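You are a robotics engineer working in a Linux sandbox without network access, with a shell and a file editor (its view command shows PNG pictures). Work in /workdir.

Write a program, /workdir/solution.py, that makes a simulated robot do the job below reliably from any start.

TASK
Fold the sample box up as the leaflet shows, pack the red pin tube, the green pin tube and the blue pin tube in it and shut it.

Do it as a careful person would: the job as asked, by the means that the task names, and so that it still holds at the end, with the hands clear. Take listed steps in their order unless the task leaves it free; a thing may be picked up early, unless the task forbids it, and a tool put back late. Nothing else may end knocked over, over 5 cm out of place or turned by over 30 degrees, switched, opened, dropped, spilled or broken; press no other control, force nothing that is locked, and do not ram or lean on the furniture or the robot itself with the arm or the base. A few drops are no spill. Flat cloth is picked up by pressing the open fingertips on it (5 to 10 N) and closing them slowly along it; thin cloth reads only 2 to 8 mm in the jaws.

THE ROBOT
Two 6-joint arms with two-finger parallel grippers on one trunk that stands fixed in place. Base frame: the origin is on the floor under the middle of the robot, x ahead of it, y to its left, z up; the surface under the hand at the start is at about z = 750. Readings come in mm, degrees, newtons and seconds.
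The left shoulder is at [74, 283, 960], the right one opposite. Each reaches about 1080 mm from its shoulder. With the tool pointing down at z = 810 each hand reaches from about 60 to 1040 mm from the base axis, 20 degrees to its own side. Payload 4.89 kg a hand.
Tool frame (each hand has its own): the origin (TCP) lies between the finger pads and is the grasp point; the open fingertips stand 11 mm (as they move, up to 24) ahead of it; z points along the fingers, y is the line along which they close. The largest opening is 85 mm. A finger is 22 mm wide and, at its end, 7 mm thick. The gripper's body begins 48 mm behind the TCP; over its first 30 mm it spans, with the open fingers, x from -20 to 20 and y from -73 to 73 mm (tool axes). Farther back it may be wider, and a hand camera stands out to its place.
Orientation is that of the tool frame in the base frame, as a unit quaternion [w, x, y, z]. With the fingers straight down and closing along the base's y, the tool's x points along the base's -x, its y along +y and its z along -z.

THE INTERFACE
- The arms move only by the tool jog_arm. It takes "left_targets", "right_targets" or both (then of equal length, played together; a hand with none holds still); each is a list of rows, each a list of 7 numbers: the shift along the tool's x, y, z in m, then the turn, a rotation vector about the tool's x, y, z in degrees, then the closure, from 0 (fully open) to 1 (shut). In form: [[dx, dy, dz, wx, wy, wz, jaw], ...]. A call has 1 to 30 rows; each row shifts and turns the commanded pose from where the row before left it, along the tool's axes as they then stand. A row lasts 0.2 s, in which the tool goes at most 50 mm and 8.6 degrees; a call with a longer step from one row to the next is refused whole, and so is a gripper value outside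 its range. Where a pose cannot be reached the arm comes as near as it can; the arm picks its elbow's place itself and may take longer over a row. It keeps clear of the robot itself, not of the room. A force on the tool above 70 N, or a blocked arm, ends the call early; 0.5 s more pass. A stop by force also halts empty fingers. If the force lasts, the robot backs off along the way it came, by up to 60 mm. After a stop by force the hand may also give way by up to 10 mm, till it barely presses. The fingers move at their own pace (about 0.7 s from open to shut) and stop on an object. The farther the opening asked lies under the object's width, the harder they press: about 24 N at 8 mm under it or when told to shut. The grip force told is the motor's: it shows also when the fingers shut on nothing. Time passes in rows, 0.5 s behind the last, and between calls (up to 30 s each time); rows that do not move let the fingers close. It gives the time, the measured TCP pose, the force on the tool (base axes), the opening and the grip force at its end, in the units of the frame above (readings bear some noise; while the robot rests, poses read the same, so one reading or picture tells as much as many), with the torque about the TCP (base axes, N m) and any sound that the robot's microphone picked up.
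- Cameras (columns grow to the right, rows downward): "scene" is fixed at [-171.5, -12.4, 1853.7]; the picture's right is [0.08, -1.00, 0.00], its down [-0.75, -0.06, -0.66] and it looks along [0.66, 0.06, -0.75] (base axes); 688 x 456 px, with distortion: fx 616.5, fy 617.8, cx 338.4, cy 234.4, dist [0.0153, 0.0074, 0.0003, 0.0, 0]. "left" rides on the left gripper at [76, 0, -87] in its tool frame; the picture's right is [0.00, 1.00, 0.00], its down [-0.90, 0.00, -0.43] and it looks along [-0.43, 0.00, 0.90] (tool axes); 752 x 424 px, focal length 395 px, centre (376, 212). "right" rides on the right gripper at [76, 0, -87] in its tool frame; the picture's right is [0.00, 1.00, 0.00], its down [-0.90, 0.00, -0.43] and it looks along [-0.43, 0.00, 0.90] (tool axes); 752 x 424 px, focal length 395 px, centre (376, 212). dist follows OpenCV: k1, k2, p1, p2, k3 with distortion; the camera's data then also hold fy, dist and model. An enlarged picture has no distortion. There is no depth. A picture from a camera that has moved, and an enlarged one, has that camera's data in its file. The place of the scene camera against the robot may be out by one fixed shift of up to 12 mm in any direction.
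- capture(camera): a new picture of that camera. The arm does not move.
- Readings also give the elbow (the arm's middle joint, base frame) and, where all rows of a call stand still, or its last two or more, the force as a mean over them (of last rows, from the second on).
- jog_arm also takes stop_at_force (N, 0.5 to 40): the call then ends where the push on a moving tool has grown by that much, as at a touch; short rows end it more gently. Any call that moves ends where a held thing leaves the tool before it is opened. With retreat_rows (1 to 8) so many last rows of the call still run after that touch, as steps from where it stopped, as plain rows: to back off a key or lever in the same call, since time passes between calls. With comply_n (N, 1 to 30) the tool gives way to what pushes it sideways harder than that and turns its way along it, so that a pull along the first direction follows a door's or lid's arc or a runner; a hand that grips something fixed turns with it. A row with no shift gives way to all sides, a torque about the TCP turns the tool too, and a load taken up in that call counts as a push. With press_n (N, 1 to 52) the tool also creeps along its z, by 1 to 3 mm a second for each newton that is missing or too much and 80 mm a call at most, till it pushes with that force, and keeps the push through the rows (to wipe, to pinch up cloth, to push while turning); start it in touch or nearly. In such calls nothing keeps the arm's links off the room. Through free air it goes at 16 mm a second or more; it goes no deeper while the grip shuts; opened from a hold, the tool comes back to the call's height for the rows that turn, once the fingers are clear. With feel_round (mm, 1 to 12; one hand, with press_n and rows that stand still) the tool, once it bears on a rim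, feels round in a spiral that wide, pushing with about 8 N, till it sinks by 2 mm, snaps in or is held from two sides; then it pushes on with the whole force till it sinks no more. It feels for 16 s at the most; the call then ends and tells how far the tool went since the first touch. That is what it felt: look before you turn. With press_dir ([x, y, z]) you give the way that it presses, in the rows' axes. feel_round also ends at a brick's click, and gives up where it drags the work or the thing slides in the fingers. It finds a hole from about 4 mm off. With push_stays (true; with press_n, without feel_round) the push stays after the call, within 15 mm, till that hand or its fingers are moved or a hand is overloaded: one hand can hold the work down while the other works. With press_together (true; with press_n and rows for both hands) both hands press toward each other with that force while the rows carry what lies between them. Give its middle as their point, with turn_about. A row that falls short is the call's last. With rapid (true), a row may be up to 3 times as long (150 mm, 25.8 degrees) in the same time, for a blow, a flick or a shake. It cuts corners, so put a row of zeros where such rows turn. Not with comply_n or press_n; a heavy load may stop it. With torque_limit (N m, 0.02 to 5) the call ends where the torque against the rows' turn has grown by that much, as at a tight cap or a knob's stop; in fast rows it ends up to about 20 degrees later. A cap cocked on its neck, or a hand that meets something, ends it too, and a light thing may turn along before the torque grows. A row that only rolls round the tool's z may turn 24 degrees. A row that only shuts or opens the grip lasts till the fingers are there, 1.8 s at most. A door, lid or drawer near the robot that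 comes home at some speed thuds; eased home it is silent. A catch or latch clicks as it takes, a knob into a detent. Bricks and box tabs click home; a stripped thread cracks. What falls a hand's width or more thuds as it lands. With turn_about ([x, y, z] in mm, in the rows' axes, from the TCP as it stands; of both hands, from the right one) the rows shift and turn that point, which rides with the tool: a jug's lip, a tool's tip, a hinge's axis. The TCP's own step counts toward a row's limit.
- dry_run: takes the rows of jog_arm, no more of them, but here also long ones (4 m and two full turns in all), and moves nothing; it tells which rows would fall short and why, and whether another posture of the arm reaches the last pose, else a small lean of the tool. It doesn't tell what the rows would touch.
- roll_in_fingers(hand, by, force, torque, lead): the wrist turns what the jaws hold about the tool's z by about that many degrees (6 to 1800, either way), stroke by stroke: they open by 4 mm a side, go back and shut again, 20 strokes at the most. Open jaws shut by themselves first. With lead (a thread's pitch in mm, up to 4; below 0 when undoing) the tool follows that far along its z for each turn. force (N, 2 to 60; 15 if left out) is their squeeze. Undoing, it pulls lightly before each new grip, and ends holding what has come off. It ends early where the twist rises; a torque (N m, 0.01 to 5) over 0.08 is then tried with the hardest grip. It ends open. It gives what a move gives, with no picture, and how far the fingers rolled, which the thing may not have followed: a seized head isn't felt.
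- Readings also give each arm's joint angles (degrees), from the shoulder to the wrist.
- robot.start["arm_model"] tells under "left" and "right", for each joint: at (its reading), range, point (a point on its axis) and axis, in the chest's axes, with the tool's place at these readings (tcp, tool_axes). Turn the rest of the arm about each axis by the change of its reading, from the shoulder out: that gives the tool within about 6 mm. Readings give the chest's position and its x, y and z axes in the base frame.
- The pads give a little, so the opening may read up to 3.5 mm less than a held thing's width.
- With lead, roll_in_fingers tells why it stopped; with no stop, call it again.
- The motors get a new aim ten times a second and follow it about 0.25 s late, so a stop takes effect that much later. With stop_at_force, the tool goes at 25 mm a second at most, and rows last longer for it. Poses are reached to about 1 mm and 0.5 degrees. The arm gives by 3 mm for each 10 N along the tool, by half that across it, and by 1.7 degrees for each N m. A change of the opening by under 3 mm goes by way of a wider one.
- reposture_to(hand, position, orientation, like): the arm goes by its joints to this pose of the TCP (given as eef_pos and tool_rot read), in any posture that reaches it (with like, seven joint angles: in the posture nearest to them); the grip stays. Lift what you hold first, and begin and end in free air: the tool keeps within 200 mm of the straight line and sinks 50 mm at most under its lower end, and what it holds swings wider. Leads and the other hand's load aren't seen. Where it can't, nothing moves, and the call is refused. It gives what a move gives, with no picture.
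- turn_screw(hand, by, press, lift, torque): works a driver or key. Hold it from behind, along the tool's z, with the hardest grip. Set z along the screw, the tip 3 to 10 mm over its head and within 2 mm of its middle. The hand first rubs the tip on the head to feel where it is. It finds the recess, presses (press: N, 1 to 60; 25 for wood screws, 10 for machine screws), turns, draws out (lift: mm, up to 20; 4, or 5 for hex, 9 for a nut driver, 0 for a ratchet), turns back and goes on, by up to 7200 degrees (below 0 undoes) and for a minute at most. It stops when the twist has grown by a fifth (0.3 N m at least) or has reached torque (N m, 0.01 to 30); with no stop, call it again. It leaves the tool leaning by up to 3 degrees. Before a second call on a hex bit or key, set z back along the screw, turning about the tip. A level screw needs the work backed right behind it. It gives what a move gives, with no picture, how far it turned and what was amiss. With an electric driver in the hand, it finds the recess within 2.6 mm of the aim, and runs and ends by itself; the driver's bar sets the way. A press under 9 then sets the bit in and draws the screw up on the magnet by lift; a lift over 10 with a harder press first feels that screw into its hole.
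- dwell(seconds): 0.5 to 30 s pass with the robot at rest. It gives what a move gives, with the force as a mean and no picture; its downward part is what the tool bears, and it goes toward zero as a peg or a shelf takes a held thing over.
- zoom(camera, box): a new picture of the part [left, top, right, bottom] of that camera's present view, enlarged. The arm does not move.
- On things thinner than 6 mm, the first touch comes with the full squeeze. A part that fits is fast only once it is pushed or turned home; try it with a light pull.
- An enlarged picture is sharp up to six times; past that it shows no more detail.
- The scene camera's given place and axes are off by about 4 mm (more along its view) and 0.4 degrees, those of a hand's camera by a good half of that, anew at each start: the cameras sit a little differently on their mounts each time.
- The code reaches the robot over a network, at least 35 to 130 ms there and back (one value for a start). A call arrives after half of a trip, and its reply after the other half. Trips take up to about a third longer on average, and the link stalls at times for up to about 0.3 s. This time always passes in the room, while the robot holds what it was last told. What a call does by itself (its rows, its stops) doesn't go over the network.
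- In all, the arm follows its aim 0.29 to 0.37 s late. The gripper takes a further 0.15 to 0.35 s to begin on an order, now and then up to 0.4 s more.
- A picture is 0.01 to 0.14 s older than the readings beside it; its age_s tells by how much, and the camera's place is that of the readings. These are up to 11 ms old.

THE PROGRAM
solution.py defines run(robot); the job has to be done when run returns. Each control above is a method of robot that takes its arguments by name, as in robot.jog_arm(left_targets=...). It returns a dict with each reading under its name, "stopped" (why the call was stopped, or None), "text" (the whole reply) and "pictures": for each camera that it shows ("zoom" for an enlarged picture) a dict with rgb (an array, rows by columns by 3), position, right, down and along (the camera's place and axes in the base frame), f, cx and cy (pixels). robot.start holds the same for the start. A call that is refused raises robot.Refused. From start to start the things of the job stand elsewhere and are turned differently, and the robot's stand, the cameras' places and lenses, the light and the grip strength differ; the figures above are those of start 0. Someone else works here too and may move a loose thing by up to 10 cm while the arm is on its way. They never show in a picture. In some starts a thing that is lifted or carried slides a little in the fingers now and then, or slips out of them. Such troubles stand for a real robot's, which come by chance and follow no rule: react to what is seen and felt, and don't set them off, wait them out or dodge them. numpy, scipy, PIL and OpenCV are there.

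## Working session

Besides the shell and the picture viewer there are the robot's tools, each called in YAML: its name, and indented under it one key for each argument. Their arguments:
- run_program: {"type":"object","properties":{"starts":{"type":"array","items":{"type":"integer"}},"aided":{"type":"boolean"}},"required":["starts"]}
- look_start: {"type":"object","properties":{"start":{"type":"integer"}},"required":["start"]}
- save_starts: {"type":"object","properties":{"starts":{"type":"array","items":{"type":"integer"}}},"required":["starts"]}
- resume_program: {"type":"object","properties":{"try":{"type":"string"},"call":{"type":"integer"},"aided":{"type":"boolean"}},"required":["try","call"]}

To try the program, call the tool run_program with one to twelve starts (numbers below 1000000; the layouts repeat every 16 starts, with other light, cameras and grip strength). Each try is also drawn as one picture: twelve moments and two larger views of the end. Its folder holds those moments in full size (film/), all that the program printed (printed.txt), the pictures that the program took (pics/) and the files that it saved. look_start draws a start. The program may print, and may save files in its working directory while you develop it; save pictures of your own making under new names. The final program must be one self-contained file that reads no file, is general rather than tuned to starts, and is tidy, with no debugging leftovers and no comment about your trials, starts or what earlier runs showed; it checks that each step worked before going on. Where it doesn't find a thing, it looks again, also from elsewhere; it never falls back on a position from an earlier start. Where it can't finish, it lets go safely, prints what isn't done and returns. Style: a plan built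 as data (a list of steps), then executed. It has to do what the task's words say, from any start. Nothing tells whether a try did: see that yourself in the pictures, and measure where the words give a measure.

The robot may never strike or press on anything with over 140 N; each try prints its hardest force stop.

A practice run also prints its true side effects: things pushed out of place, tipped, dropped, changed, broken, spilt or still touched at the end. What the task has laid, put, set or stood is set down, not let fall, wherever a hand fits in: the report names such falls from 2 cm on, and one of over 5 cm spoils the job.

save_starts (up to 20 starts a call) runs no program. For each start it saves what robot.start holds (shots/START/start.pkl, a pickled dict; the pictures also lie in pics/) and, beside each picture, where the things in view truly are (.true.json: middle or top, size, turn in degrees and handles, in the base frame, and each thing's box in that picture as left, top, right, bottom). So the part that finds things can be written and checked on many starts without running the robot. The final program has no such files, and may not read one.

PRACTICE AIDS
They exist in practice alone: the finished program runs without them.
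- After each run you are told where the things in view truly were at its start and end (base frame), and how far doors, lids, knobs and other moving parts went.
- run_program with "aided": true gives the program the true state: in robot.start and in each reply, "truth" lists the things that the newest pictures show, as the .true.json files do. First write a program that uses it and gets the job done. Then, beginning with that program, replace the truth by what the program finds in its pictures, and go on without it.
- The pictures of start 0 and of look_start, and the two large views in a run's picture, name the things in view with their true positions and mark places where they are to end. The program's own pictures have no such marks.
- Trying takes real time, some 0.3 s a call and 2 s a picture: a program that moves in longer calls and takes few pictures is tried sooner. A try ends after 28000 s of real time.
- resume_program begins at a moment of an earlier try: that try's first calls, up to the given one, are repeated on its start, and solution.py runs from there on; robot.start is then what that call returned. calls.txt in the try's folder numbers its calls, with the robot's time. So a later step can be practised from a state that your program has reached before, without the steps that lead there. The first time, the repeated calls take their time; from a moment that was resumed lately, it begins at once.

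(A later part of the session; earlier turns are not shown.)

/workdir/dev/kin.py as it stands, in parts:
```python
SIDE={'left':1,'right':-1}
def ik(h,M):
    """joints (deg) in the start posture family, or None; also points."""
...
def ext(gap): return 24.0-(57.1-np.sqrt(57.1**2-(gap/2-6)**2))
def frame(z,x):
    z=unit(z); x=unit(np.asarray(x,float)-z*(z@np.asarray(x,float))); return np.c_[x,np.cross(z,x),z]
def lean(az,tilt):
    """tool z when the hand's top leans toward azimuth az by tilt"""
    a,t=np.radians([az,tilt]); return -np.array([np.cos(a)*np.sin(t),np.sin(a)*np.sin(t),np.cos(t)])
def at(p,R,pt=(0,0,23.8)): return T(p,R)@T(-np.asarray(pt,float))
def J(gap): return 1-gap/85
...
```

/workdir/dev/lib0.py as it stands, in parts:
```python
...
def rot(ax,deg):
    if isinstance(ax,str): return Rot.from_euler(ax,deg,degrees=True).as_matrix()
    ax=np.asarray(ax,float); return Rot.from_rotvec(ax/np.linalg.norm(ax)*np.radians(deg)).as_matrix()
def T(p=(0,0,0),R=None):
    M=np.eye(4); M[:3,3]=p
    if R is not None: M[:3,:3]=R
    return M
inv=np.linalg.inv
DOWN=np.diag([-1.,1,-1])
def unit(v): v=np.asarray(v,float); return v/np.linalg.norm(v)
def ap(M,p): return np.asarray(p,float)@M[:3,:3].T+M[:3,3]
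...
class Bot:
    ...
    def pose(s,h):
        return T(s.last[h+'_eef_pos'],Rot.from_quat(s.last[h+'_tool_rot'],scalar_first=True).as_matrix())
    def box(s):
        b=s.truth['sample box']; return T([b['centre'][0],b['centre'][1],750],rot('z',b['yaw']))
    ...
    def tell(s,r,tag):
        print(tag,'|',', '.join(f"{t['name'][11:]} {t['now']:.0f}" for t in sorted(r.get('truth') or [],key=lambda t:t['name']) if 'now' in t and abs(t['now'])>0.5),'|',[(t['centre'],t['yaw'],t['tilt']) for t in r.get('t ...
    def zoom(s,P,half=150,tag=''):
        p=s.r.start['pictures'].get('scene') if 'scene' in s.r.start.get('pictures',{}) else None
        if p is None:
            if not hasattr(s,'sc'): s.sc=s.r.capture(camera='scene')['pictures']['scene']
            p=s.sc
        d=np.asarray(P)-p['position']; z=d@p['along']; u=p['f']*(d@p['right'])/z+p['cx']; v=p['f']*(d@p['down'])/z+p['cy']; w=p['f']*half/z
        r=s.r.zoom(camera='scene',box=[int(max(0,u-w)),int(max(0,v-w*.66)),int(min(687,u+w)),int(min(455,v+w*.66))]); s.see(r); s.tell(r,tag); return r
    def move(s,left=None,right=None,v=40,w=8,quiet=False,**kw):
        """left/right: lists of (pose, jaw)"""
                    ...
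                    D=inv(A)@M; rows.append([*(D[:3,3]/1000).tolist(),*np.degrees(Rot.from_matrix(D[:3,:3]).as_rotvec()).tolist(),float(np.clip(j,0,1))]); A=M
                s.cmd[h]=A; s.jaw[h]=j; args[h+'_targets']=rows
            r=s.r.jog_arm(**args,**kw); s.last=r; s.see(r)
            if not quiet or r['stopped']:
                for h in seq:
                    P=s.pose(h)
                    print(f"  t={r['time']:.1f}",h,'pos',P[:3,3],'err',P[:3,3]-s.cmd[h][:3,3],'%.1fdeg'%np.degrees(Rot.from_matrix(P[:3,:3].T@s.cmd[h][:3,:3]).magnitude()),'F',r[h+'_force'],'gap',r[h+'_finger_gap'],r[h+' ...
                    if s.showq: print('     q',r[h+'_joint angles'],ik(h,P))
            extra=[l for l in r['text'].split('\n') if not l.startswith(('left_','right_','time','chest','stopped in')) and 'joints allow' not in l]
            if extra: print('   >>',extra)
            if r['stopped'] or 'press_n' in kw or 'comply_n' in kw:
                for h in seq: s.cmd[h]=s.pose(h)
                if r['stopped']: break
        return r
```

View /workdir/dev/v.png

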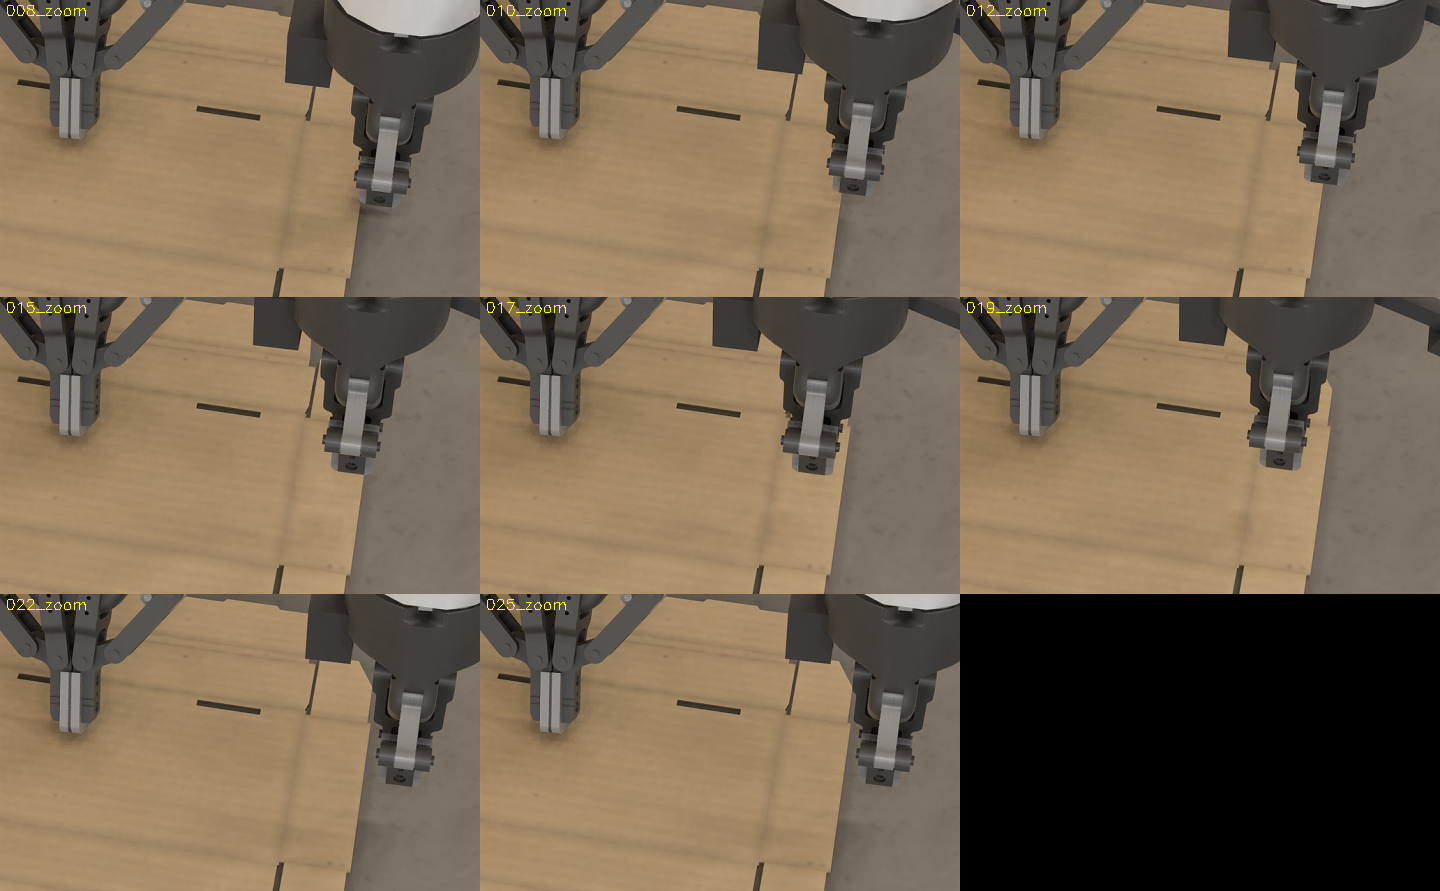

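```bash
cd /workdir; cat > dev/e3.py <<'E'
def main(robot):
    b=Bot(robot); B=b.box()
    H=B@at([30,-10,8],frame(lean(-80,35),[0,1,0]))
    Rl=frame(lean(180,-1),[-1,0,0])
    c=(-11,0,23.8)
    L=B@at([-140,0,0.0],Rl,c)
    up=lambda d:T([0,0,d])
    b.move(left=[(up(80)@L,1),up(10)@L,None,None],right=[(up(80)@H,1),up(10)@H,None,None],quiet=True)
    b.move(left=[L,None,None],right=[up(-14)@H,None,None],v=3)
    def arc(a,r,R=Rl): 
        a=np.radians(a); return B@at([-96.5-r*np.cos(a),0,0.0+r*np.sin(a)],R,c)
    for r in (38,36,34,32):
        b.move(left=[arc(0,r)]+[None]*3,v=2); print(ap(inv(B)@b.pose('left'),c))
    for a in (3,6,10,15,22,30,40,50,60):
        b.move(left=[arc(a,r)]+[None]*3,v=2); print(ap(inv(B)@b.pose('left'),c))
        b.zoom(ap(B,[-60,0,30]),130)
    for a in (75,90):
        b.move(left=[arc(a,30)]+[None]*4,v=5)
        b.zoom(ap(B,[-60,0,30]),130)
    b.move(left=[B@at([-140,0,25],Rl,c)]+[None]*3,v=10)
    b.zoom(ap(B,[-60,0,30]),130,'released')
    robot.dwell(seconds=20)
    b.zoom(ap(B,[-60,0,30]),130,'20s')
E
cat dev/lib0.py dev/kin.py dev/e3.py > solution.py
```

```text
(no output)
```

run_program:
  starts: [9]
  aided: true

```text
start 9: the program ran to its end; ended at 59 s after 32 calls; force stops 0; side effects: sample box is still touched; picture: runs/007_start9/film.png
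truly, at the start (base frame, mm): sample box middle [759.0, 125.0, 751.0], turned -41.0 degrees; red pin tube middle [641.0, -198.0, 760.0], turned 42.0 degrees; sample box inside top [760.0, 126.0, 753.0], turned -41.0 degrees; green pin tube middle [420.0, 26.0, 760.0], turned -129.0 degrees; blue pin tube middle [544.0, -150.0, 760.0], turned -153.0 degrees; sample box left front ear middle [622.0, 141.0, 751.0], turned to 0.0 degrees (shut 90.0, open 0.0); sample box left side middle [671.0, 200.0, 751.0], turned to 0.0 degrees (shut 90.0, open 0.0); sample box left back ear middle [720.0, 257.0, 751.0], turned to 0.0 degrees (shut 90.0, open 0.0); sample box wall top middle [696.0, 50.0, 751.0], turned to -0.0 degrees (shut 90.0, open 0.0); sample box inner wall middle [681.0, 33.0, 751.0], turned to 0.0 degrees (shut 90.0, open 0.0); sample box front wall middle [710.0, 67.0, 751.0], turned to -0.0 degrees (shut 90.0, open 0.0); sample box left lid wing middle [776.0, 306.0, 751.0], turned to 0.0 degrees (shut 90.0, open 0.0); sample box back wall middle [809.0, 182.0, 751.0], turned to -0.0 degrees (shut 90.0, open 0.0); sample box lid middle [854.0, 236.0, 751.0], turned to -0.0 degrees (shut 90.0, open 0.0); sample box right front ear middle [797.0, -9.0, 751.0], turned to 0.0 degrees (shut 90.0, open 0.0); sample box right side middle [847.0, 50.0, 751.0], turned to 0.0 degrees (shut 90.0, open 0.0)
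truly, at the end (base frame, mm): sample box middle [762.0, 124.0, 751.0], turned -40.0 degrees; red pin tube middle [641.0, -198.0, 760.0], turned 42.0 degrees; sample box inside top [763.0, 125.0, 753.0], turned -40.0 degrees; green pin tube middle [420.0, 26.0, 760.0], turned -129.0 degrees; blue pin tube middle [544.0, -150.0, 760.0], turned -153.0 degrees; sample box left side middle [674.0, 199.0, 755.0], turned to 10.5 degrees (shut 90.0, open 0.0); sample box front wall middle [713.0, 66.0, 751.0], turned to 0.0 degrees (shut 90.0, open 0.0); sample box wall top middle [699.0, 49.0, 752.0], turned to -0.0 degrees (shut 90.0, open 0.0); sample box right side middle [850.0, 49.0, 751.0], turned to 0.1 degrees (shut 90.0, open 0.0); sample box left front ear middle [625.0, 140.0, 755.0], turned to 0.0 degrees (shut 90.0, open 0.0); sample box left back ear middle [723.0, 256.0, 755.0], turned to 0.0 degrees (shut 90.0, open 0.0); sample box right front ear middle [800.0, -9.0, 752.0], turned to 0.0 degrees (shut 90.0, open 0.0); sample box inner wall middle [684.0, 33.0, 752.0], turned to -0.0 degrees (shut 90.0, open 0.0); sample box back wall middle [811.0, 182.0, 751.0], turned to 0.1 degrees (shut 90.0, open 0.0); sample box right back ear middle [899.0, 106.0, 752.0], turned to 0.1 degrees (shut 90.0, open 0.0); sample box left lid wing middle [778.0, 306.0, 752.0], turned to -0.0 degrees (shut 90.0, open 0.0)
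truly, parts that move: sample box left front ear turns from 90 (shut) to 0 (open) degrees: 0 at the start, 0 to 0 on the way, 0 at the end; sample box left side turns from 90 (shut) to 0 (open) degrees: 0 at the start, 0 to 28.6 on the way, 10.5 at the end; sample box left back ear turns from 90 (shut) to 0 (open) degrees: 0 at the start, 0 to 0 on the way, 0 at the end; sample box wall top turns from 90 (shut) to 0 (open) degrees: -0 at the start, -0 to -0 on the way, -0 at the end; sample box inner wall turns from 90 (shut) to 0 (open) degrees: 0 at the start, 0 to 0 on the way, -0 at the end; sample box front wall turns from 90 (shut) to 0 (open) degrees: -0 at the start, -0 to -0 on the way, 0 at the end; sample box left lid wing turns from 90 (shut) to 0 (open) degrees: 0 at the start, 0 to 0 on the way, -0 at the end; sample box back wall turns from 90 (shut) to 0 (open) degrees: -0 at the start, -0 to 0.1 on the way, 0.1 at the end
```

```bash
cd /workdir; dev/s zoom -6:
```

```text
  t=7.7 left pos [643.8 223.3 774.6] err [-1.55 -0.49  0.61] 0.3deg F [-0.9, 1.1, -0.5] gap 0.0 25.9 
  t=7.7 right pos [767.7  86.7 778. ] err [-0.35  0.63 14.5 ] 0.7deg F [-5.5, -1.8, 24.7] gap 0.0 21.9 
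  t=9.7 left pos [648.8 220.8 774.3] err [-0.7   0.62  0.31] 0.3deg F [-0.3, 1.2, 0.0] gap 0.0 25.3 
[-135.5    -0.1     0.28]
  t=11.4 left pos [650.4 219.5 774.4] err [-0.61  0.63  0.41] 0.2deg F [-1.3, 1.6, 0.9] gap 0.0 22.2 
[-133.46    0.02    0.38]
  t=13.0 left pos [650.5 219.5 774.5] err [-2.02  1.94  0.51] 0.5deg F [-3.3, 3.4, 1.0] gap 0.0 22.0 
[-133.47    0.05    0.44]
  t=14.5 left pos [651.1 219.  774.6] err [-2.93  2.75  0.61] 0.6deg F [-6.5, 7.5, 0.8] gap 0.0 21.8 
[-132.77    0.19    0.5 ]
  t=16.1 left pos [651.4 218.7 774.9] err [-2.67  2.48 -0.76] 0.7deg F [-5.2, 7.6, -0.5] gap 0.0 22.3 
[-132.39    0.14    0.78]
 | left side 1 | [([761.0, 124.0, 751.0], -40.0, 0)]
  t=17.8 left pos [651.4 218.9 775.4] err [-2.77  2.77 -1.93] 0.7deg F [-4.7, 5.1, -0.9] gap 0.0 22.1 
[-132.51    0.23    1.29]
 | left side 2 | [([761.0, 124.0, 751.0], -40.0, 0)]
  t=19.6 left pos [651.6 218.4 778.6] err [-2.8   2.47 -0.95] 0.7deg F [-3.0, 6.5, -0.6] gap 0.0 22.5 
[-132.02    0.11    4.5 ]
 | left side 6 | [([761.0, 124.0, 751.0], -40.0, 0)]
  t=21.4 left pos [651.9 217.8 781.7] err [-2.96  2.27 -0.57] 0.6deg F [-3.8, 6.5, -1.9] gap 0.0 21.7 
[-131.38   -0.19    7.6 ]
 | left side 10 | [([761.0, 124.0, 751.0], -40.0, 0)]
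  t=23.3 left pos [652.7 216.9 785.8] err [-3.09  2.18 -0.18] 0.7deg F [-6.1, 5.1, -1.5] gap 0.0 21.8 
[-130.21   -0.43   11.69]
 | left side 14 | [([762.0, 124.0, 751.0], -40.0, 0)]
  t=25.3 left pos [653.9 215.8 789.6] err [-3.37  2.37 -0.39] 0.9deg F [-6.9, 8.5, 0.7] gap 0.0 21.8 
[-128.66   -0.38   15.46]
 | left side 20 | [([762.0, 124.0, 751.0], -40.0, 0)]
  t=27.4 left pos [656.  214.  794.6] err [-3.68  2.67  0.04] 0.9deg F [-8.8, 8.0, 1.7] gap 0.0 22.0 
[-125.9    -0.36   20.46]
 | left side 29 | [([762.0, 124.0, 751.0], -40.0, 0)]
  t=29.4 left pos [661.4 208.3 797.5] err [-1.26 -0.45 -1.  ] 0.0deg F [-0.2, -0.1, 0.2] gap 0.0 25.8 
[-117.72   -1.16   23.52]
 | left side 10 | [([762.0, 124.0, 751.0], -40.0, 0)]
  t=31.4 left pos [665.1 204.4 801.1] err [-1.01 -1.35 -0.6 ] 0.1deg F [-0.4, -0.1, 0.2] gap 0.0 26.0 
[-112.41   -1.69   27.1 ]
 | left side 10 | [([762.0, 124.0, 751.0], -40.0, 0)]
  t=33.5 left pos [670.7 200.  802.8] err [-1.62 -0.35 -0.17] 0.1deg F [0.0, -1.5, -0.7] gap 0.0 26.1 
 | left side 10 | [([762.0, 124.0, 751.0], -40.0, 0)]
  t=35.5 left pos [675.4 194.9 804.1] err [-2.78 -0.35  0.11] 0.1deg F [0.0, -0.5, 0.2] gap 0.0 26.1 
 | left side 10 | [([762.0, 124.0, 751.0], -40.0, 0)]
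  t=38.0 left pos [644.2 223.2 798.1] err [-1.15 -0.59 -0.89] 0.1deg F [-0.1, -0.5, -0.2] gap 0.0 25.6 
released | left side 10 | [([762.0, 124.0, 751.0], -40.0, 0)]
20s | left side 10 | [([762.0, 124.0, 751.0], -40.0, 0)]
/workdir/runs/007_start9
```

```bash
cd /workdir; cat >> dev/kin.py <<'E'
up=lambda d:T([0,0,d])
def fk(h,q,full=False):
    s=SIDE[h]; q=np.radians(q); phi=-s*q[0]
    u=np.array([np.cos(phi),np.sin(phi),0]); n=np.array([-u[1],u[0],0]); k=np.array([0,0,1.])
    S=np.array([60,420*s,960.]); E=S+425*(u*np.sin(q[1])+k*np.cos(q[1])); P0=E+392*(u*np.sin(q[1]+q[3])+k*np.cos(q[1]+q[3]))
    P=P0-s*134*n; p=q[1]+q[3]-q[4]; a=u*np.cos(p)-k*np.sin(p); d=np.cross(n,a)
    z=d*np.sin(q[5])-s*n*np.cos(q[5]); W=P+100*a
    b=np.cross(z,-a); t=-s*q[6]
    x=-a*np.cos(t)+b*np.sin(t)
    M=T(W+242*z,np.c_[x,np.cross(z,x),z])
    return (M,S,E,P0,P,W,n) if full else M
LIM=np.array([[-170,170],[-95,112],[-1e3,1e3],[2,164],[-66,273],[12,168],[-175,175]])
def margin(h,M):
    r=ik(h,M)
    if r is None: return -999
    q,L=r
    return min((q-LIM[:,0]).min(),(LIM[:,1]-q).min(),812-L)
def hand_spheres(g):
    e=ext(g); S=[]
    for s in(-1,1):
        S+=[(0,s*(g/2+3),e-9,11),(0,s*(g/2+5),e-28,13),(0,s*(g/2+17),e-46,17),(0,s*(g*.3+36),e-67,18),(0,s*(52+g*.12),-62-.28*g,17),(0,s*20,-85,25)]
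    S+=[(0,0,-62,25),(0,0,-120,41),(0,0,-160,41),(0,0,-200,42),(0,0,-242,48),(0,0,-270,42),(-40,0,-100,25),(82,0,-98,24),(55,0,-110,12)]
    return np.array(S,float)
def spheres(h,M,g=0):
    S=hand_spheres(g); S[:,:3]=ap(M,S[:,:3]); q=ik(h,M)[0]; _,Sh,E,P0,P,W,n=fk(h,q,True); s=SIDE[h]
    X=[(*(P+W)/2,42),(*P,48),(*(P-s*25*n),42),(*(P+P0)/2,42),(*P0,48),(*E,62),(*(E-s*138*n),65)]+[(*(E+(P0-E)*f),42) for f in np.linspace(.15,.85,6)]
    return np.vstack([S,X])
def clear(L,R,gl=0,gr=0):
    a=spheres('left',L,gl); b=spheres('right',R,gr)
    return (np.linalg.norm(a[:,None,:3]-b[None,:,:3],axis=2)-a[:,None,3]-b[None,:,3]).min()
OTHER={'left':'right','right':'left'}
HOME={h:T([560,330*s,950],DOWN) for h,s in SIDE.items()}
def jpath(h,A,Bm):
    qa,qb=ik(h,A)[0],ik(h,Bm)[0]; n=int(max(abs(qa-qb).max()/7,np.linalg.norm(A[:3,3]-Bm[:3,3])/35))+2
    out=[]
    for f in np.linspace(0,1,n)[1:-1]:
        M=fk(h,qa+(qb-qa)*f); M[:3,3]=A[:3,3]+(Bm[:3,3]-A[:3,3])*f; out.append(M)
    return out+[Bm]
def transit(b,h,M,j=1,z=860,**kw):
    A=b.cmd[h]; A1=up(max(0,z-A[2,3]))@A; M1=up(max(0,z-M[2,3]))@M
    p=jpath(h,A1,M1)
    return b.move(**{h:[A1,(p[0],j)]+p[1:]+[up(min(12,M1[2,3]-M[2,3]))@M,up(min(4,M1[2,3]-M[2,3]))@M,M]},quiet=True,**kw)
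def tipcorners(g=0):
    e=ext(g); return np.array([(x*a,y*(g/2+t),e-d) for a,t,d in((11,4.9,0),(7,12,7.5)) for x in(-1,1) for y in(-1,1)])
def rest(p,R,g=0):
    """pose with tip centre over p[:2], lowest corner at p[2]"""
    M=at(p,R,(0,0,ext(g))); return up(p[2]-ap(M,tipcorners(g))[:,2].min())@M
FLIP=T(R=rot('z',180))
def poses(path): return [e[0] if isinstance(e,tuple) else e for e in path if e is not None and (not isinstance(e,tuple) or e[0] is not None)]
def xf(path,A=np.eye(4),C=np.eye(4)):
    return [None if e is None else ((None if e[0] is None else A@e[0]@C),e[1]) if isinstance(e,tuple) else A@e@C for e in path]
def best_hold(h,B,spots,path,g=0):
    P=poses(path); P=P[::max(1,len(P)//12)]; best=None
    So=[spheres(OTHER[h],M,g) for M in P]; So=np.vstack(So)
    for p in spots:
      for az in range(0,360,15):
        for tilt in (20,35,45):
          for sg in (1,-1):
            z=lean(az,tilt); M=B@rest(p,frame(z,sg*np.cross(z,[0,0,1])))
            m=min(margin(h,M),margin(h,up(90)@M))
            if m<8: continue
            S=spheres(h,M); c=(np.linalg.norm(S[:,None,:3]-So[None,:,:3],axis=2)-S[:,None,3]-So[None,:,3]).min()
            sc=min(c,50)+min(m,30)*.2-tilt*.5
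            if best is None or sc>best[0]: best=(sc,M,p,az,tilt,sg,round(m),round(c))
    print('hold',h,best[2:]); return best[1]
def hold(b,h,M,d=14):
    transit(b,h,up(4)@M); b.move(**{h:[up(-d)@M,None]},v=4)
def pick_flip(h,path):
    c=[(min(margin(h,M) for M in poses(p)),i,p) for i,p in enumerate((path,xf(path,C=FLIP)))]
    print('margins',h,[round(x[0]) for x in c])
    return path if c[0][0]>8 else max(c)[2]
def hingef(p,az): return T([p[0],p[1],0],rot('z',az))   # x outward
def push(r,a,ln,side=0):
    """leading fingertip edge on the underside of a flap at angle a, r from the hinge"""
    a=np.radians(a); return at([r*np.cos(a)+1.5*np.sin(a),0,1.5+r*np.sin(a)-1.5*np.cos(a)],frame(lean(0,ln),[1,0,0]),(-11,0,23.8))
def pry(l,d=5.5,top=30):
    return [up(8)@push(l+7,0,-1),push(l+7,0,-1),None,push(l+2,0,-1),push(l-d/2,0,-1),push(l-d,0,-1),None]+[push(l-d,a,-1) for a in np.linspace(0,top,9)[1:]]+[None,push(l+7,top,-1)]
def swing(l,r,top,ln=25):
    return [push(l+7,0,-1),None,push(l,0,-1),push(l-3,0,-1)]+[push(np.interp(a,[0,30,55],[l-3,l-7,r]),a,np.interp(a,[0,30],[-1,ln])) for a in np.arange(4,top,5)]+[push(r,top,ln),None,None]
def ear(sx,sy,top,r=34):
    out=[]
    for a in list(np.arange(-12,top,12))+[top]:
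        t=np.radians(a); d=np.array([-sx*np.sin(t),sy*np.cos(t),0]); n=np.array([sx*np.cos(t),sy*np.sin(t),0])
        T1=np.radians(top); R=frame([0,0,-1],[sx*np.cos(T1),sy*np.sin(T1),0])
        sup=(tipcorners()@R.T@n).max()
        out.append(at(np.array([96.5*sx,53*sy,11])+r*d+(1.5+sup)*n,R))
    return out+[None,None,T(14*n)@out[-1]]
E
cat > dev/e4.py <<'E'
def main(robot):
    b=Bot(robot); B=b.box()
    G=B@rest([0,0,3],DOWN@rot('z',0),60); transit(b,'left',up(4)@G,J(60)); b.move(left=[up(-4)@G,None],v=3)
    b.move(left=[T([-46,-53,-4])@G,None],v=8); b.move(left=[up(40)@b.cmd['left']],v=10)
    b.zoom(ap(B,[0,0,30]),200); B=b.box()
    Hf=B@hingef((-96.5,0),180)
    p1=xf(pry(37.5),Hf)
    hold(b,'right',best_hold('right',B,[(30,0,3)],p1+xf(swing(37.5,30,120),Hf)+xf(ear(-1,-1,110),B)))if transit(b,'left',up(40)@p1[0]) else 0
    b.move(left=p1,v=8)
    C=ap(B,[-60,0,30])
    b.zoom(C,130,'pried')
    b.move(left=xf(swing(37.5,30,60),Hf),v=8); b.zoom(C,130,'at 60')
    for a0,a in ((60,90),(90,105),(105,112),(112,None)):
        b.move(left=xf([push(30,t,25) for t in np.linspace(a0,a0-40,6)],Hf),quiet=True); b.zoom(C,130,'released')
        if a: b.move(left=xf([push(30,t,25) for t in np.linspace(a0-40,a,12)]+[None]*3,Hf)); b.zoom(C,130,f'at {a}')
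    B=b.box()
    for sy in (-1,1):
        p=pick_flip('left',xf(ear(-1,sy,112),B))
        transit(b,'left',p[0]); b.move(left=p[:-1],v=8); b.zoom(C,130,'ear'); b.move(left=[p[-1],up(50)@p[-1]],v=10,quiet=True); b.zoom(C,130,'rel')
E
python3 - <<'E'
exec(open('/workdir/dev/lib0.py').read()); exec(open('/workdir/dev/kin.py').read())
for h in SIDE:
    q=[10,30,0,80,120,70,40]; print(ik(h,fk(h,q)))
E
cat dev/lib0.py dev/kin.py dev/e4.py > solution.py
```

```text
(array([ 10.,  30.,   0.,  80., 120.,  70.,  40.]), np.float64(626.2176720587029))
(array([ 10.,  30.,   0.,  80., 120.,  70.,  40.]), np.float64(626.2176720587029))
```

run_program:
  starts: [9]
  aided: true

```text
start 9: the program ran to its end; ended at 78 s after 37 calls; force stops 0; side effects: sample box is still touched; picture: runs/008_start9/film.png
truly, at the start (base frame, mm): sample box middle [759.0, 125.0, 751.0], turned -41.0 degrees; red pin tube middle [641.0, -198.0, 760.0], turned 42.0 degrees; sample box inside top [760.0, 126.0, 753.0], turned -41.0 degrees; green pin tube middle [420.0, 26.0, 760.0], turned -129.0 degrees; blue pin tube middle [544.0, -150.0, 760.0], turned -153.0 degrees; sample box left front ear middle [622.0, 141.0, 751.0], turned to 0.0 degrees (shut 90.0, open 0.0); sample box left side middle [671.0, 200.0, 751.0], turned to 0.0 degrees (shut 90.0, open 0.0); sample box left back ear middle [720.0, 257.0, 751.0], turned to 0.0 degrees (shut 90.0, open 0.0); sample box wall top middle [696.0, 50.0, 751.0], turned to -0.0 degrees (shut 90.0, open 0.0); sample box inner wall middle [681.0, 33.0, 751.0], turned to 0.0 degrees (shut 90.0, open 0.0); sample box front wall middle [710.0, 67.0, 751.0], turned to -0.0 degrees (shut 90.0, open 0.0);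 sample box left lid wing middle [776.0, 306.0, 751.0], turned to 0.0 degrees (shut 90.0, open 0.0); sample box back wall middle [809.0, 182.0, 751.0], turned to -0.0 degrees (shut 90.0, open 0.0); sample box lid middle [854.0, 236.0, 751.0], turned to -0.0 degrees (shut 90.0, open 0.0); sample box right front ear middle [797.0, -9.0, 751.0], turned to 0.0 degrees (shut 90.0, open 0.0); sample box right side middle [847.0, 50.0, 751.0], turned to 0.0 degrees (shut 90.0, open 0.0)
truly, at the end (base frame, mm): sample box middle [751.0, 66.0, 751.0], turned -30.0 degrees; red pin tube middle [641.0, -198.0, 760.0], turned 42.0 degrees; sample box inside top [752.0, 67.0, 753.0], turned -30.0 degrees; green pin tube middle [420.0, 26.0, 760.0], turned -129.0 degrees; blue pin tube middle [544.0, -150.0, 760.0], turned -153.0 degrees; sample box left back ear middle [700.0, 178.0, 773.0], turned to 31.6 degrees (shut 90.0, open 0.0); sample box front wall middle [713.0, 0.0, 752.0], turned to 1.2 degrees (shut 90.0, open 0.0); sample box back wall middle [789.0, 131.0, 751.0], turned to 0.1 degrees (shut 90.0, open 0.0); sample box right side middle [851.0, 8.0, 752.0], turned to 0.5 degrees (shut 90.0, open 0.0); sample box wall top middle [702.0, -19.0, 752.0], turned to 0.0 degrees (shut 90.0, open 0.0); sample box left lid wing middle [734.0, 247.0, 752.0], turned to 0.0 degrees (shut 90.0, open 0.0); sample box left side middle [657.0, 120.0, 766.0], turned to 49.9 degrees (shut 90.0, open 0.0); sample box inner wall middle [691.0, -38.0, 753.0], turned to 0.0 degrees (shut 90.0, open 0.0); sample box right front ear middle [812.0, -58.0, 752.0], turned to 0.5 degrees (shut 90.0, open 0.0); sample box right back ear middle [888.0, 73.0, 752.0], turned to 0.6 degrees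 (shut 90.0, open 0.0); sample box lid middle [824.0, 192.0, 752.0], turned to 0.6 degrees (shut 90.0, open 0.0)
truly, parts that move: sample box left front ear turns from 90 (shut) to 0 (open) degrees: 0 at the start, -2 to 0 on the way, -1.5 at the end; sample box left side turns from 90 (shut) to 0 (open) degrees: 0 at the start, 0 to 103.8 on the way, 49.9 at the end; sample box left back ear turns from 90 (shut) to 0 (open) degrees: 0 at the start, -2.5 to 36.9 on the way, 31.6 at the end; sample box wall top turns from 90 (shut) to 0 (open) degrees: -0 at the start, -0 to -0 on the way, 0 at the end; sample box inner wall turns from 90 (shut) to 0 (open) degrees: 0 at the start, 0 to 0 on the way, 0 at the end; sample box front wall turns from 90 (shut) to 0 (open) degrees: -0 at the start, -0 to 1.2 on the way, 1.2 at the end; sample box left lid wing turns from 90 (shut) to 0 (open) degrees: 0 at the start, 0 to 0 on the way, 0 at the end; sample box back wall turns from 90 (shut) to 0 (open) degrees: -0 at the start, -0.2 to 0.2 on the way, 0.1 at the end
```

```bash
cd /workdir; dev/s zoom -6:
```

```text
  t=5.1 left pos [758.1 124.5 771.5] err [-0.9  -0.5   3.79] 0.1deg F [-2.8, 0.5, 7.2] gap 60.5 1.7 
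  t=7.9 left pos [713.7  72.6 771.4] err [0.7  0.6  3.69] 0.5deg F [0.5, 2.5, 8.0] gap 61.1 1.4 
  t=9.4 left pos [712.5  71.9 807.8] err [-0.5  -0.1   0.09] 0.1deg F [-0.9, 0.2, 0.7] gap 60.6 0.0 
 |  | [([730.0, 89.0, 751.0], -40.0, 0)]
hold right ((30, 0, 3), 345, 45, -1, 36, 37)
   >> ['the right forearm leant on something, up to 4 N']
  t=18.3 right pos [762.4  56.3 772.8] err [-0.19  0.3  13.59] 0.5deg F [-9.7, -4.8, 27.6] gap 0.4 25.7 
  t=23.5 left pos [618.2 184.2 796.7] err [0.33 1.11 0.26] 0.3deg F [0.6, -0.4, 0.0] gap 0.0 25.1 
pried | left side 4 | [([733.0, 88.0, 751.0], -40.0, 0)]
  t=28.5 left pos [626.4 176.1 797. ] err [-1.85  1.72  3.35] 0.4deg F [-4.5, 5.6, 4.2] gap 0.0 22.2 
at 60 | left side 55 | [([733.0, 88.0, 751.0], -40.0, 0)]
released | left side 27 | [([733.0, 88.0, 751.0], -40.0, 0)]
  t=35.4 left pos [638.1 165.3 799.1] err [-1.49  0.43  0.68] 0.3deg F [-1.5, 2.6, -0.2] gap 0.0 22.3 
at 90 | left side 82 | [([733.0, 88.0, 751.0], -40.0, 0)]
released | left side 48 | [([733.0, 88.0, 751.0], -40.0, 0)]
  t=41.2 left pos [644.9 160.3 798.1] err [-0.67  0.46  0.31] 0.3deg F [-2.8, 1.1, 2.1] gap 0.0 21.7 
at 105 | left side 98 | [([733.0, 88.0, 751.0], -40.0, 0)]
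released | left side 60 | [([733.0, 88.0, 751.0], -40.0, 0)]
  t=47.1 left pos [647.1 158.4 797.7] err [-1.18  0.83  0.9 ] 0.3deg F [-4.0, 1.2, 1.2] gap 0.0 22.1 
at 112 | left side 104 | [([733.0, 88.0, 751.0], -40.0, 0)]
released | left side 67 | [([733.0, 88.0, 751.0], -40.0, 0)]
margins left [61, 61]
  t=59.4 left pos [653.1  87.3 784.1] err [-0.38  0.27 -0.7 ] 0.2deg F [0.4, 0.2, 0.3] gap 0.0 25.0 
ear | front wall 1, left front ear -2, left side 34, right back ear 1 | [([753.0, 81.0, 751.0], -32.0, 0)]
rel | front wall 1, left front ear -2, left side 34, right back ear 1 | [([753.0, 81.0, 751.0], -32.0, 0)]
margins left [28, 68]
  t=75.6 left pos [726.8 178.2 801.5] err [ 6.66 11.72 16.7 ] 1.3deg F [7.9, 31.9, 33.7] gap 0.0 24.8 
ear | front wall 1, left back ear 37, left side 95, lid 1, right back ear 1 | [([751.0, 64.0, 751.0], -30.0, 0)]
rel | front wall 1, left back ear 32, left side 50, lid 1, right back ear 1 | [([751.0, 66.0, 751.0], -30.0, 0)]
/workdir/runs/008_start9
```

View /workdir/dev/v.png

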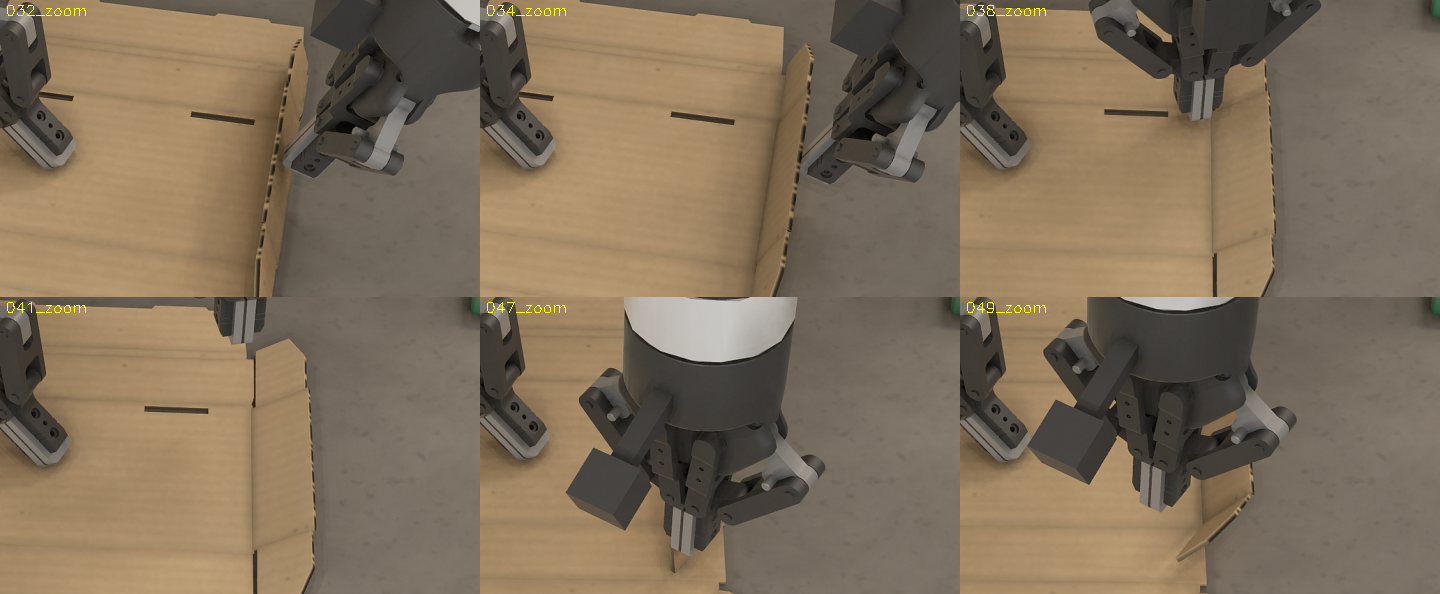

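```bash
cd /workdir; cat > dev/e5.py <<'E'
def main(robot):
    b=Bot(robot); B=b.box()
    for g,d,mv,rt,v in ((60,12,[-40,40],0,8),(60,12,[40,-40],0,25),(0,12,[-40,40],0,8),(60,24,[40,-40],0,8),(80,12,[0,0],30,8),(80,24,[0,0],-30,8),(80,6,[0,0],30,8),(85,12,[-30,30],-30,8)):
        G=B@rest([0,43,3],DOWN@rot('z',0),g); transit(b,'left',up(4)@G,J(g),z=790); b.move(left=[up(-d)@G,None],v=3)
        b.move(left=[T([*mv,-d])@G@T(R=rot('z',-rt)),None],v=v,w=4); b.move(left=[up(40)@b.cmd['left']],v=10,quiet=True)
        b.zoom(ap(B,[0,0,30]),200); B2=b.box(); print('##',g,d,mv,rt,'->',ap(B2,[0,43,0])-ap(B,[0,43,0]),Rot.from_matrix((inv(B)@B2)[:3,:3]).as_rotvec(degrees=True)[2]); B=B2
E
cat dev/lib0.py dev/kin.py dev/e5.py > solution.py
```

```text
(no output)
```

run_program:
  starts: [9]
  aided: true

```text
start 9: the program ran to its end; ended at 68 s after 40 calls; force stops 2, the hardest at 70 N; side effects: none; picture: runs/009_start9/film.png
truly, at the start (base frame, mm): sample box middle [759.0, 125.0, 751.0], turned -41.0 degrees; red pin tube middle [641.0, -198.0, 760.0], turned 42.0 degrees; sample box inside top [760.0, 126.0, 753.0], turned -41.0 degrees; green pin tube middle [420.0, 26.0, 760.0], turned -129.0 degrees; blue pin tube middle [544.0, -150.0, 760.0], turned -153.0 degrees; sample box left front ear middle [622.0, 141.0, 751.0], turned to 0.0 degrees (shut 90.0, open 0.0); sample box left side middle [671.0, 200.0, 751.0], turned to 0.0 degrees (shut 90.0, open 0.0); sample box left back ear middle [720.0, 257.0, 751.0], turned to 0.0 degrees (shut 90.0, open 0.0); sample box wall top middle [696.0, 50.0, 751.0], turned to -0.0 degrees (shut 90.0, open 0.0); sample box inner wall middle [681.0, 33.0, 751.0], turned to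 0.0 degrees (shut 90.0, open 0.0); sample box front wall middle [710.0, 67.0, 751.0], turned to -0.0 degrees (shut 90.0, open 0.0); sample box left lid wing middle [776.0, 306.0, 751.0], turned to 0.0 degrees (shut 90.0, open 0.0); sample box back wall middle [809.0, 182.0, 751.0], turned to -0.0 degrees (shut 90.0, open 0.0); sample box lid middle [854.0, 236.0, 751.0], turned to -0.0 degrees (shut 90.0, open 0.0); sample box right front ear middle [797.0, -9.0, 751.0], turned to 0.0 degrees (shut 90.0, open 0.0); sample box right side middle [847.0, 50.0, 751.0], turned to 0.0 degrees (shut 90.0, open 0.0)
truly, at the end (base frame, mm): sample box middle [683.0, 210.0, 751.0], turned -44.0 degrees; red pin tube middle [641.0, -198.0, 760.0], turned 42.0 degrees; sample box inside top [685.0, 212.0, 753.0], turned -44.0 degrees; green pin tube middle [420.0, 26.0, 760.0], turned -129.0 degrees; blue pin tube middle [544.0, -150.0, 760.0], turned -153.0 degrees; sample box back wall middle [736.0, 265.0, 751.0], turned to -0.0 degrees (shut 90.0, open 0.0); sample box left back ear middle [652.0, 344.0, 752.0], turned to 0.8 degrees (shut 90.0, open 0.0); sample box lid middle [785.0, 316.0, 752.0], turned to 0.0 degrees (shut 90.0, open 0.0); sample box left side middle [600.0, 290.0, 752.0], turned to 0.9 degrees (shut 90.0, open 0.0); sample box front wall middle [631.0, 156.0, 752.0], turned to 0.4 degrees (shut 90.0, open 0.0); sample box right back ear middle [819.0, 184.0, 752.0], turned to 1.3 degrees (shut 90.0, open 0.0); sample box left lid wing middle [710.0, 391.0, 752.0], turned to 0.8 degrees (shut 90.0, open 0.0); sample box right side middle [767.0, 130.0, 752.0], turned to 1.1 degrees (shut 90.0, open 0.0); sample box wall top middle [615.0, 140.0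, 752.0], turned to 0.0 degrees (shut 90.0, open 0.0); sample box left front ear middle [547.0, 235.0, 752.0], turned to 0.3 degrees (shut 90.0, open 0.0); sample box right lid wing middle [863.0, 244.0, 752.0], turned to 0.5 degrees (shut 90.0, open 0.0)
truly, parts that move: sample box left front ear turns from 90 (shut) to 0 (open) degrees: 0 at the start, 0 to 0.3 on the way, 0.3 at the end; sample box left side turns from 90 (shut) to 0 (open) degrees: 0 at the start, 0 to 0.9 on the way, 0.9 at the end; sample box left back ear turns from 90 (shut) to 0 (open) degrees: 0 at the start, 0 to 0.8 on the way, 0.8 at the end; sample box wall top turns from 90 (shut) to 0 (open) degrees: -0 at the start, -0 to -0 on the way, 0 at the end; sample box inner wall turns from 90 (shut) to 0 (open) degrees: 0 at the start, 0 to 0 on the way, -0 at the end; sample box front wall turns from 90 (shut) to 0 (open) degrees: -0 at the start, -0 to 0.5 on the way, 0.4 at the end; sample box left lid wing turns from 90 (shut) to 0 (open) degrees: 0 at the start, 0 to 0.8 on the way, 0.8 at the end; sample box back wall turns from 90 (shut) to 0 (open) degrees: -0 at the start, -0 to 0.3 on the way, -0 at the end
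```

```bash
cd /workdir; dev/s zoom -6: | grep -v '^ |'
```

```text
  t=6.4 left pos [786.7 157.4 770.8] err [-0.51 -0.05 11.09] 0.1deg F [-5.8, 3.3, 20.9] gap 62.2 7.7 
  t=9.0 left pos [749.  196.2 765. ] err [ 1.79 -1.25  5.29] 0.4deg F [3.5, -3.3, 11.4] gap 64.8 4.4 
  t=10.2 left pos [746.9 197.6 772.3] err [ -0.31   0.15 -27.41] 0.3deg F [-0.2, 1.3, 0.0] gap 59.7 0.0 stopped in row 4 (left hand): the held thing left the tool; the commanded p
## 60 12 [-40, 40] 0 -> [-30.57  35.49   0.  ] 0.9999999999999915
  t=14.2 left pos [757.9 192.7 770.5] err [ 1.26 -0.24 10.79] 0.3deg F [-3.0, 0.7, 24.5] gap 62.8 8.7 
  t=15.3 left pos [771.9 181.7 770.4] err [-24.74  28.76  10.69] 0.3deg F [-1.1, 1.0, 3.6] gap 61.4 0.1 stopped in row 3 (left hand): the force on the tool passed its limit at 70 
   >> ['stops so far: 1, the hardest at 70 N']
   >> ['stops so far: 1, the hardest at 70 N']
## 60 12 [40, -40] 0 -> [13. -9.  0.] -3.9646048786553405e-15
   >> ['stops so far: 1, the hardest at 70 N']
  t=21.6 left pos [769.2 183.9 776.4] err [-0.44 -0.04 11.72] 0.3deg F [-9.4, -0.4, 28.2] gap 0.0 22.0 
   >> ['stops so far: 1, the hardest at 70 N']
  t=24.1 left pos [733.7 221.7 776.4] err [ 4.06 -2.24 11.72] 0.9deg F [6.5, -7.9, 24.2] gap 0.0 22.3 
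   >> ['stops so far: 1, the hardest at 70 N']
   >> ['stops so far: 1, the hardest at 70 N']
## 0 12 [-40, 40] 0 -> [-36.43  39.51   0.  ] -0.9999999999999988
   >> ['stops so far: 1, the hardest at 70 N']
  t=30.5 left pos [734.7 223.5 768.8] err [ 1.49  0.05 21.09] 0.9deg F [-10.6, 2.4, 48.9] gap 67.1 21.1 
   >> ['stops so far: 1, the hardest at 70 N']
  t=31.5 left pos [737.2 223.  772.1] err [-36.01  39.55  24.39] 0.7deg F [-2.8, 2.2, 9.5] gap 58.4 2.5 stopped in row 3 (left hand): the force on the tool passed its limit at 70 
   >> ['stops so far: 2, the hardest at 70 N']
  t=32.7 left pos [737.1 222.7 777.9] err [ -0.1  -0.3 -34.2] 0.1deg F [0.3, 0.3, -1.1] gap 62.8 0.1 stopped in row 3 (left hand): the held thing left the tool; the commanded p
   >> ['stops so far: 2, the hardest at 70 N']
## 60 24 [40, -40] 0 -> [ 1. -1.  0.] -4.770832022195275e-15
   >> ['stops so far: 2, the hardest at 70 N']
  t=36.7 left pos [735.  222.8 763.8] err [ 0.79  0.35 10.03] 0.3deg F [-2.5, -0.2, 19.9] gap 83.3 10.4 
   >> ['stops so far: 2, the hardest at 70 N']
  t=39.2 left pos [736.2 221.9 761.2] err [ 1.99 -0.55  7.43] 1.1deg F [3.8, -0.4, 14.1] gap 84.4 8.4 
   >> ['stops so far: 2, the hardest at 70 N']
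  t=40.5 left pos [732.5 222.8 768.4] err [ -1.71   0.35 -25.37] 0.3deg F [0.1, 0.1, 0.0] gap 79.7 0.1 stopped in row 4 (left hand): the held thing left the tool; the commanded p
   >> ['stops so far: 2, the hardest at 70 N']
## 80 12 [0, 0] 30 -> [-1.57  0.49  0.  ] 0.9999999999999915
   >> ['stops so far: 2, the hardest at 70 N']
  t=46.1 left pos [732.5 222.7 762. ] err [-0.14 -0.24 20.23] 0.4deg F [-14.7, 8.6, 42.6] gap 86.7 24.0 
   >> ['stops so far: 2, the hardest at 70 N']
  t=49.7 left pos [733.2 223.  745.3] err [0.56 0.06 3.53] 0.3deg F [-0.5, -1.6, 8.3] gap 87.7 3.1 
   >> ['stops so far: 2, the hardest at 70 N']
  t=51.0 left pos [732.7 223.1 762.8] err [  0.06   0.16 -18.97] 0.2deg F [-1.7, -1.0, 6.8] gap 82.2 2.4 stopped in row 4 (left hand): the held thing left the tool; the commanded p
   >> ['stops so far: 2, the hardest at 70 N']
## 80 24 [0, 0] -30 -> [0. 0. 0.] -3.9646048786553405e-15
  t=52.2 left pos [732.7 222.9 779.2] err [ 0.06 -0.04  9.43] 29.2deg F [0.1, -0.6, -0.7] gap 85.1 0.0 stopped in row 3 (left hand): the held thing left the tool; the commanded p
   >> ['stops so far: 2, the hardest at 70 N']
  t=55.3 left pos [733.1 224.2 763.3] err [0.46 1.26 3.53] 0.4deg F [-1.3, 0.6, 6.8] gap 85.3 0.6 
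   >> ['stops so far: 2, the hardest at 70 N']
  t=57.9 left pos [734.4 222.4 764.7] err [ 1.76 -0.54  4.93] 0.9deg F [1.1, 0.3, 11.5] gap 81.6 4.9 
   >> ['stops so far: 2, the hardest at 70 N']
  t=59.0 left pos [731.8 222.8 768.9] err [ -0.84  -0.14 -30.87] 0.3deg F [0.2, 0.9, -0.4] gap 80.1 0.0 stopped in row 3 (left hand): the held thing left the tool; the commanded p
   >> ['stops so far: 2, the hardest at 70 N']
## 80 6 [0, 0] 30 -> [-1.58 -1.52  0.  ] 0.9999999999999969
   >> ['stops so far: 2, the hardest at 70 N']
  t=63.9 left pos [730.1 219.8 763. ] err [-0.96 -1.62 11.19] 0.2deg F [-10.1, 0.2, 25.6] gap 85.7 1.5 
   >> ['stops so far: 2, the hardest at 70 N']
  t=66.4 left pos [704.7 250.1 760.3] err [ 3.64 -1.32  8.49] 0.6deg F [3.9, -5.4, 15.3] gap 87.8 2.7 
   >> ['stops so far: 2, the hardest at 70 N']
  t=67.7 left pos [700.8 252.8 766.3] err [ -0.26   1.38 -25.51] 0.3deg F [0.5, 0.8, -0.5] gap 85.2 0.1 stopped in row 4 (left hand): the held thing left the tool; the commanded p
   >> ['stops so far: 2, the hardest at 70 N']
## 85 12 [-30, 30] -30 -> [-18.19  19.51   0.  ] -4.999999999999992
/workdir/runs/009_start9
```

```bash
cd /workdir; python3 - <<'E'
p='dev/kin.py'; s=open(p).read()
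s=s.replace("""            m=min(margin(h,M),margin(h,up(90)@M))
""","""            if -M[:2,2]@unit([.7,-.7])>0.3: continue
            m=min(margin(h,M),margin(h,up(90)@M))
""")
s=s.replace("return b.move(**{h:[A1,(p[0],j)]","return b.move(**{h:[up(min(8,A1[2,3]-A[2,3]))@A,A1,(p[0],j)]")
open(p,'w').write(s)
p='dev/lib0.py'; s=open(p).read()
s=s.replace("'stopped in'))","'stopped in','stops so'))").replace("abs(t['now'])>0.5","abs(t['now'])>1.5")
open(p,'w').write(s)
E
cat > dev/e4.py <<'E'
def main(robot):
    b=Bot(robot); B=b.box()
    G=B@rest([0,0,3],DOWN@rot('z',0),0); transit(b,'left',up(4)@G); b.move(left=[up(-6)@G,None],v=3)
    b.move(left=[T([-75,-40,-6])@G,None],v=8); b.move(left=[up(40)@b.cmd['left']],v=10)
    for sx,h in ((-1,'left'),(1,'right')):
        o=OTHER[h]
        b.zoom(ap(B,[0,0,30]),200); B=b.box()
        Hf=B@hingef((96.5*sx,0),90-90*sx)
        p=pick_flip(h,xf(pry(37.5,6)+swing(37.5,31,141,15),Hf)); n=len(pry(37.5))
        E=[pick_flip(h,xf(ear(sx,sy,135),B)) for sy in (-1,1)]
        transit(b,h,up(40)@p[0])
        hold(b,o,best_hold(o,B,[(-50*sx,0,3)],p+E[0]+E[1]),16)
        b.move(**{h:p[:n]},v=8)
        C=ap(B,[0,0,30])
        b.zoom(C,170,'pried')
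        b.move(**{h:p[n:]},v=8); b.zoom(C,170,'at top')
        b.move(**{h:poses(p[n:])[::-1][:14]},v=8,quiet=True); b.zoom(C,170,'rel')
        B=b.box()
        for sy in (-1,1):
            p=pick_flip(h,xf(ear(sx,sy,137),B))
            transit(b,h,p[0]); b.move(**{h:p[:-1]},v=8); b.zoom(C,170,'ear'); q=poses(p[:-1])[::-1][:7]; b.move(**{h:q+[up(50)@q[-1]]},v=10,quiet=True); b.zoom(C,170,'rel')
        transit(b,o,HOME[o]); transit(b,h,HOME[h])
    b.zoom(C,170,'end')
E
cat dev/lib0.py dev/kin.py dev/e4.py > solution.py
```

```text
(no output)
```

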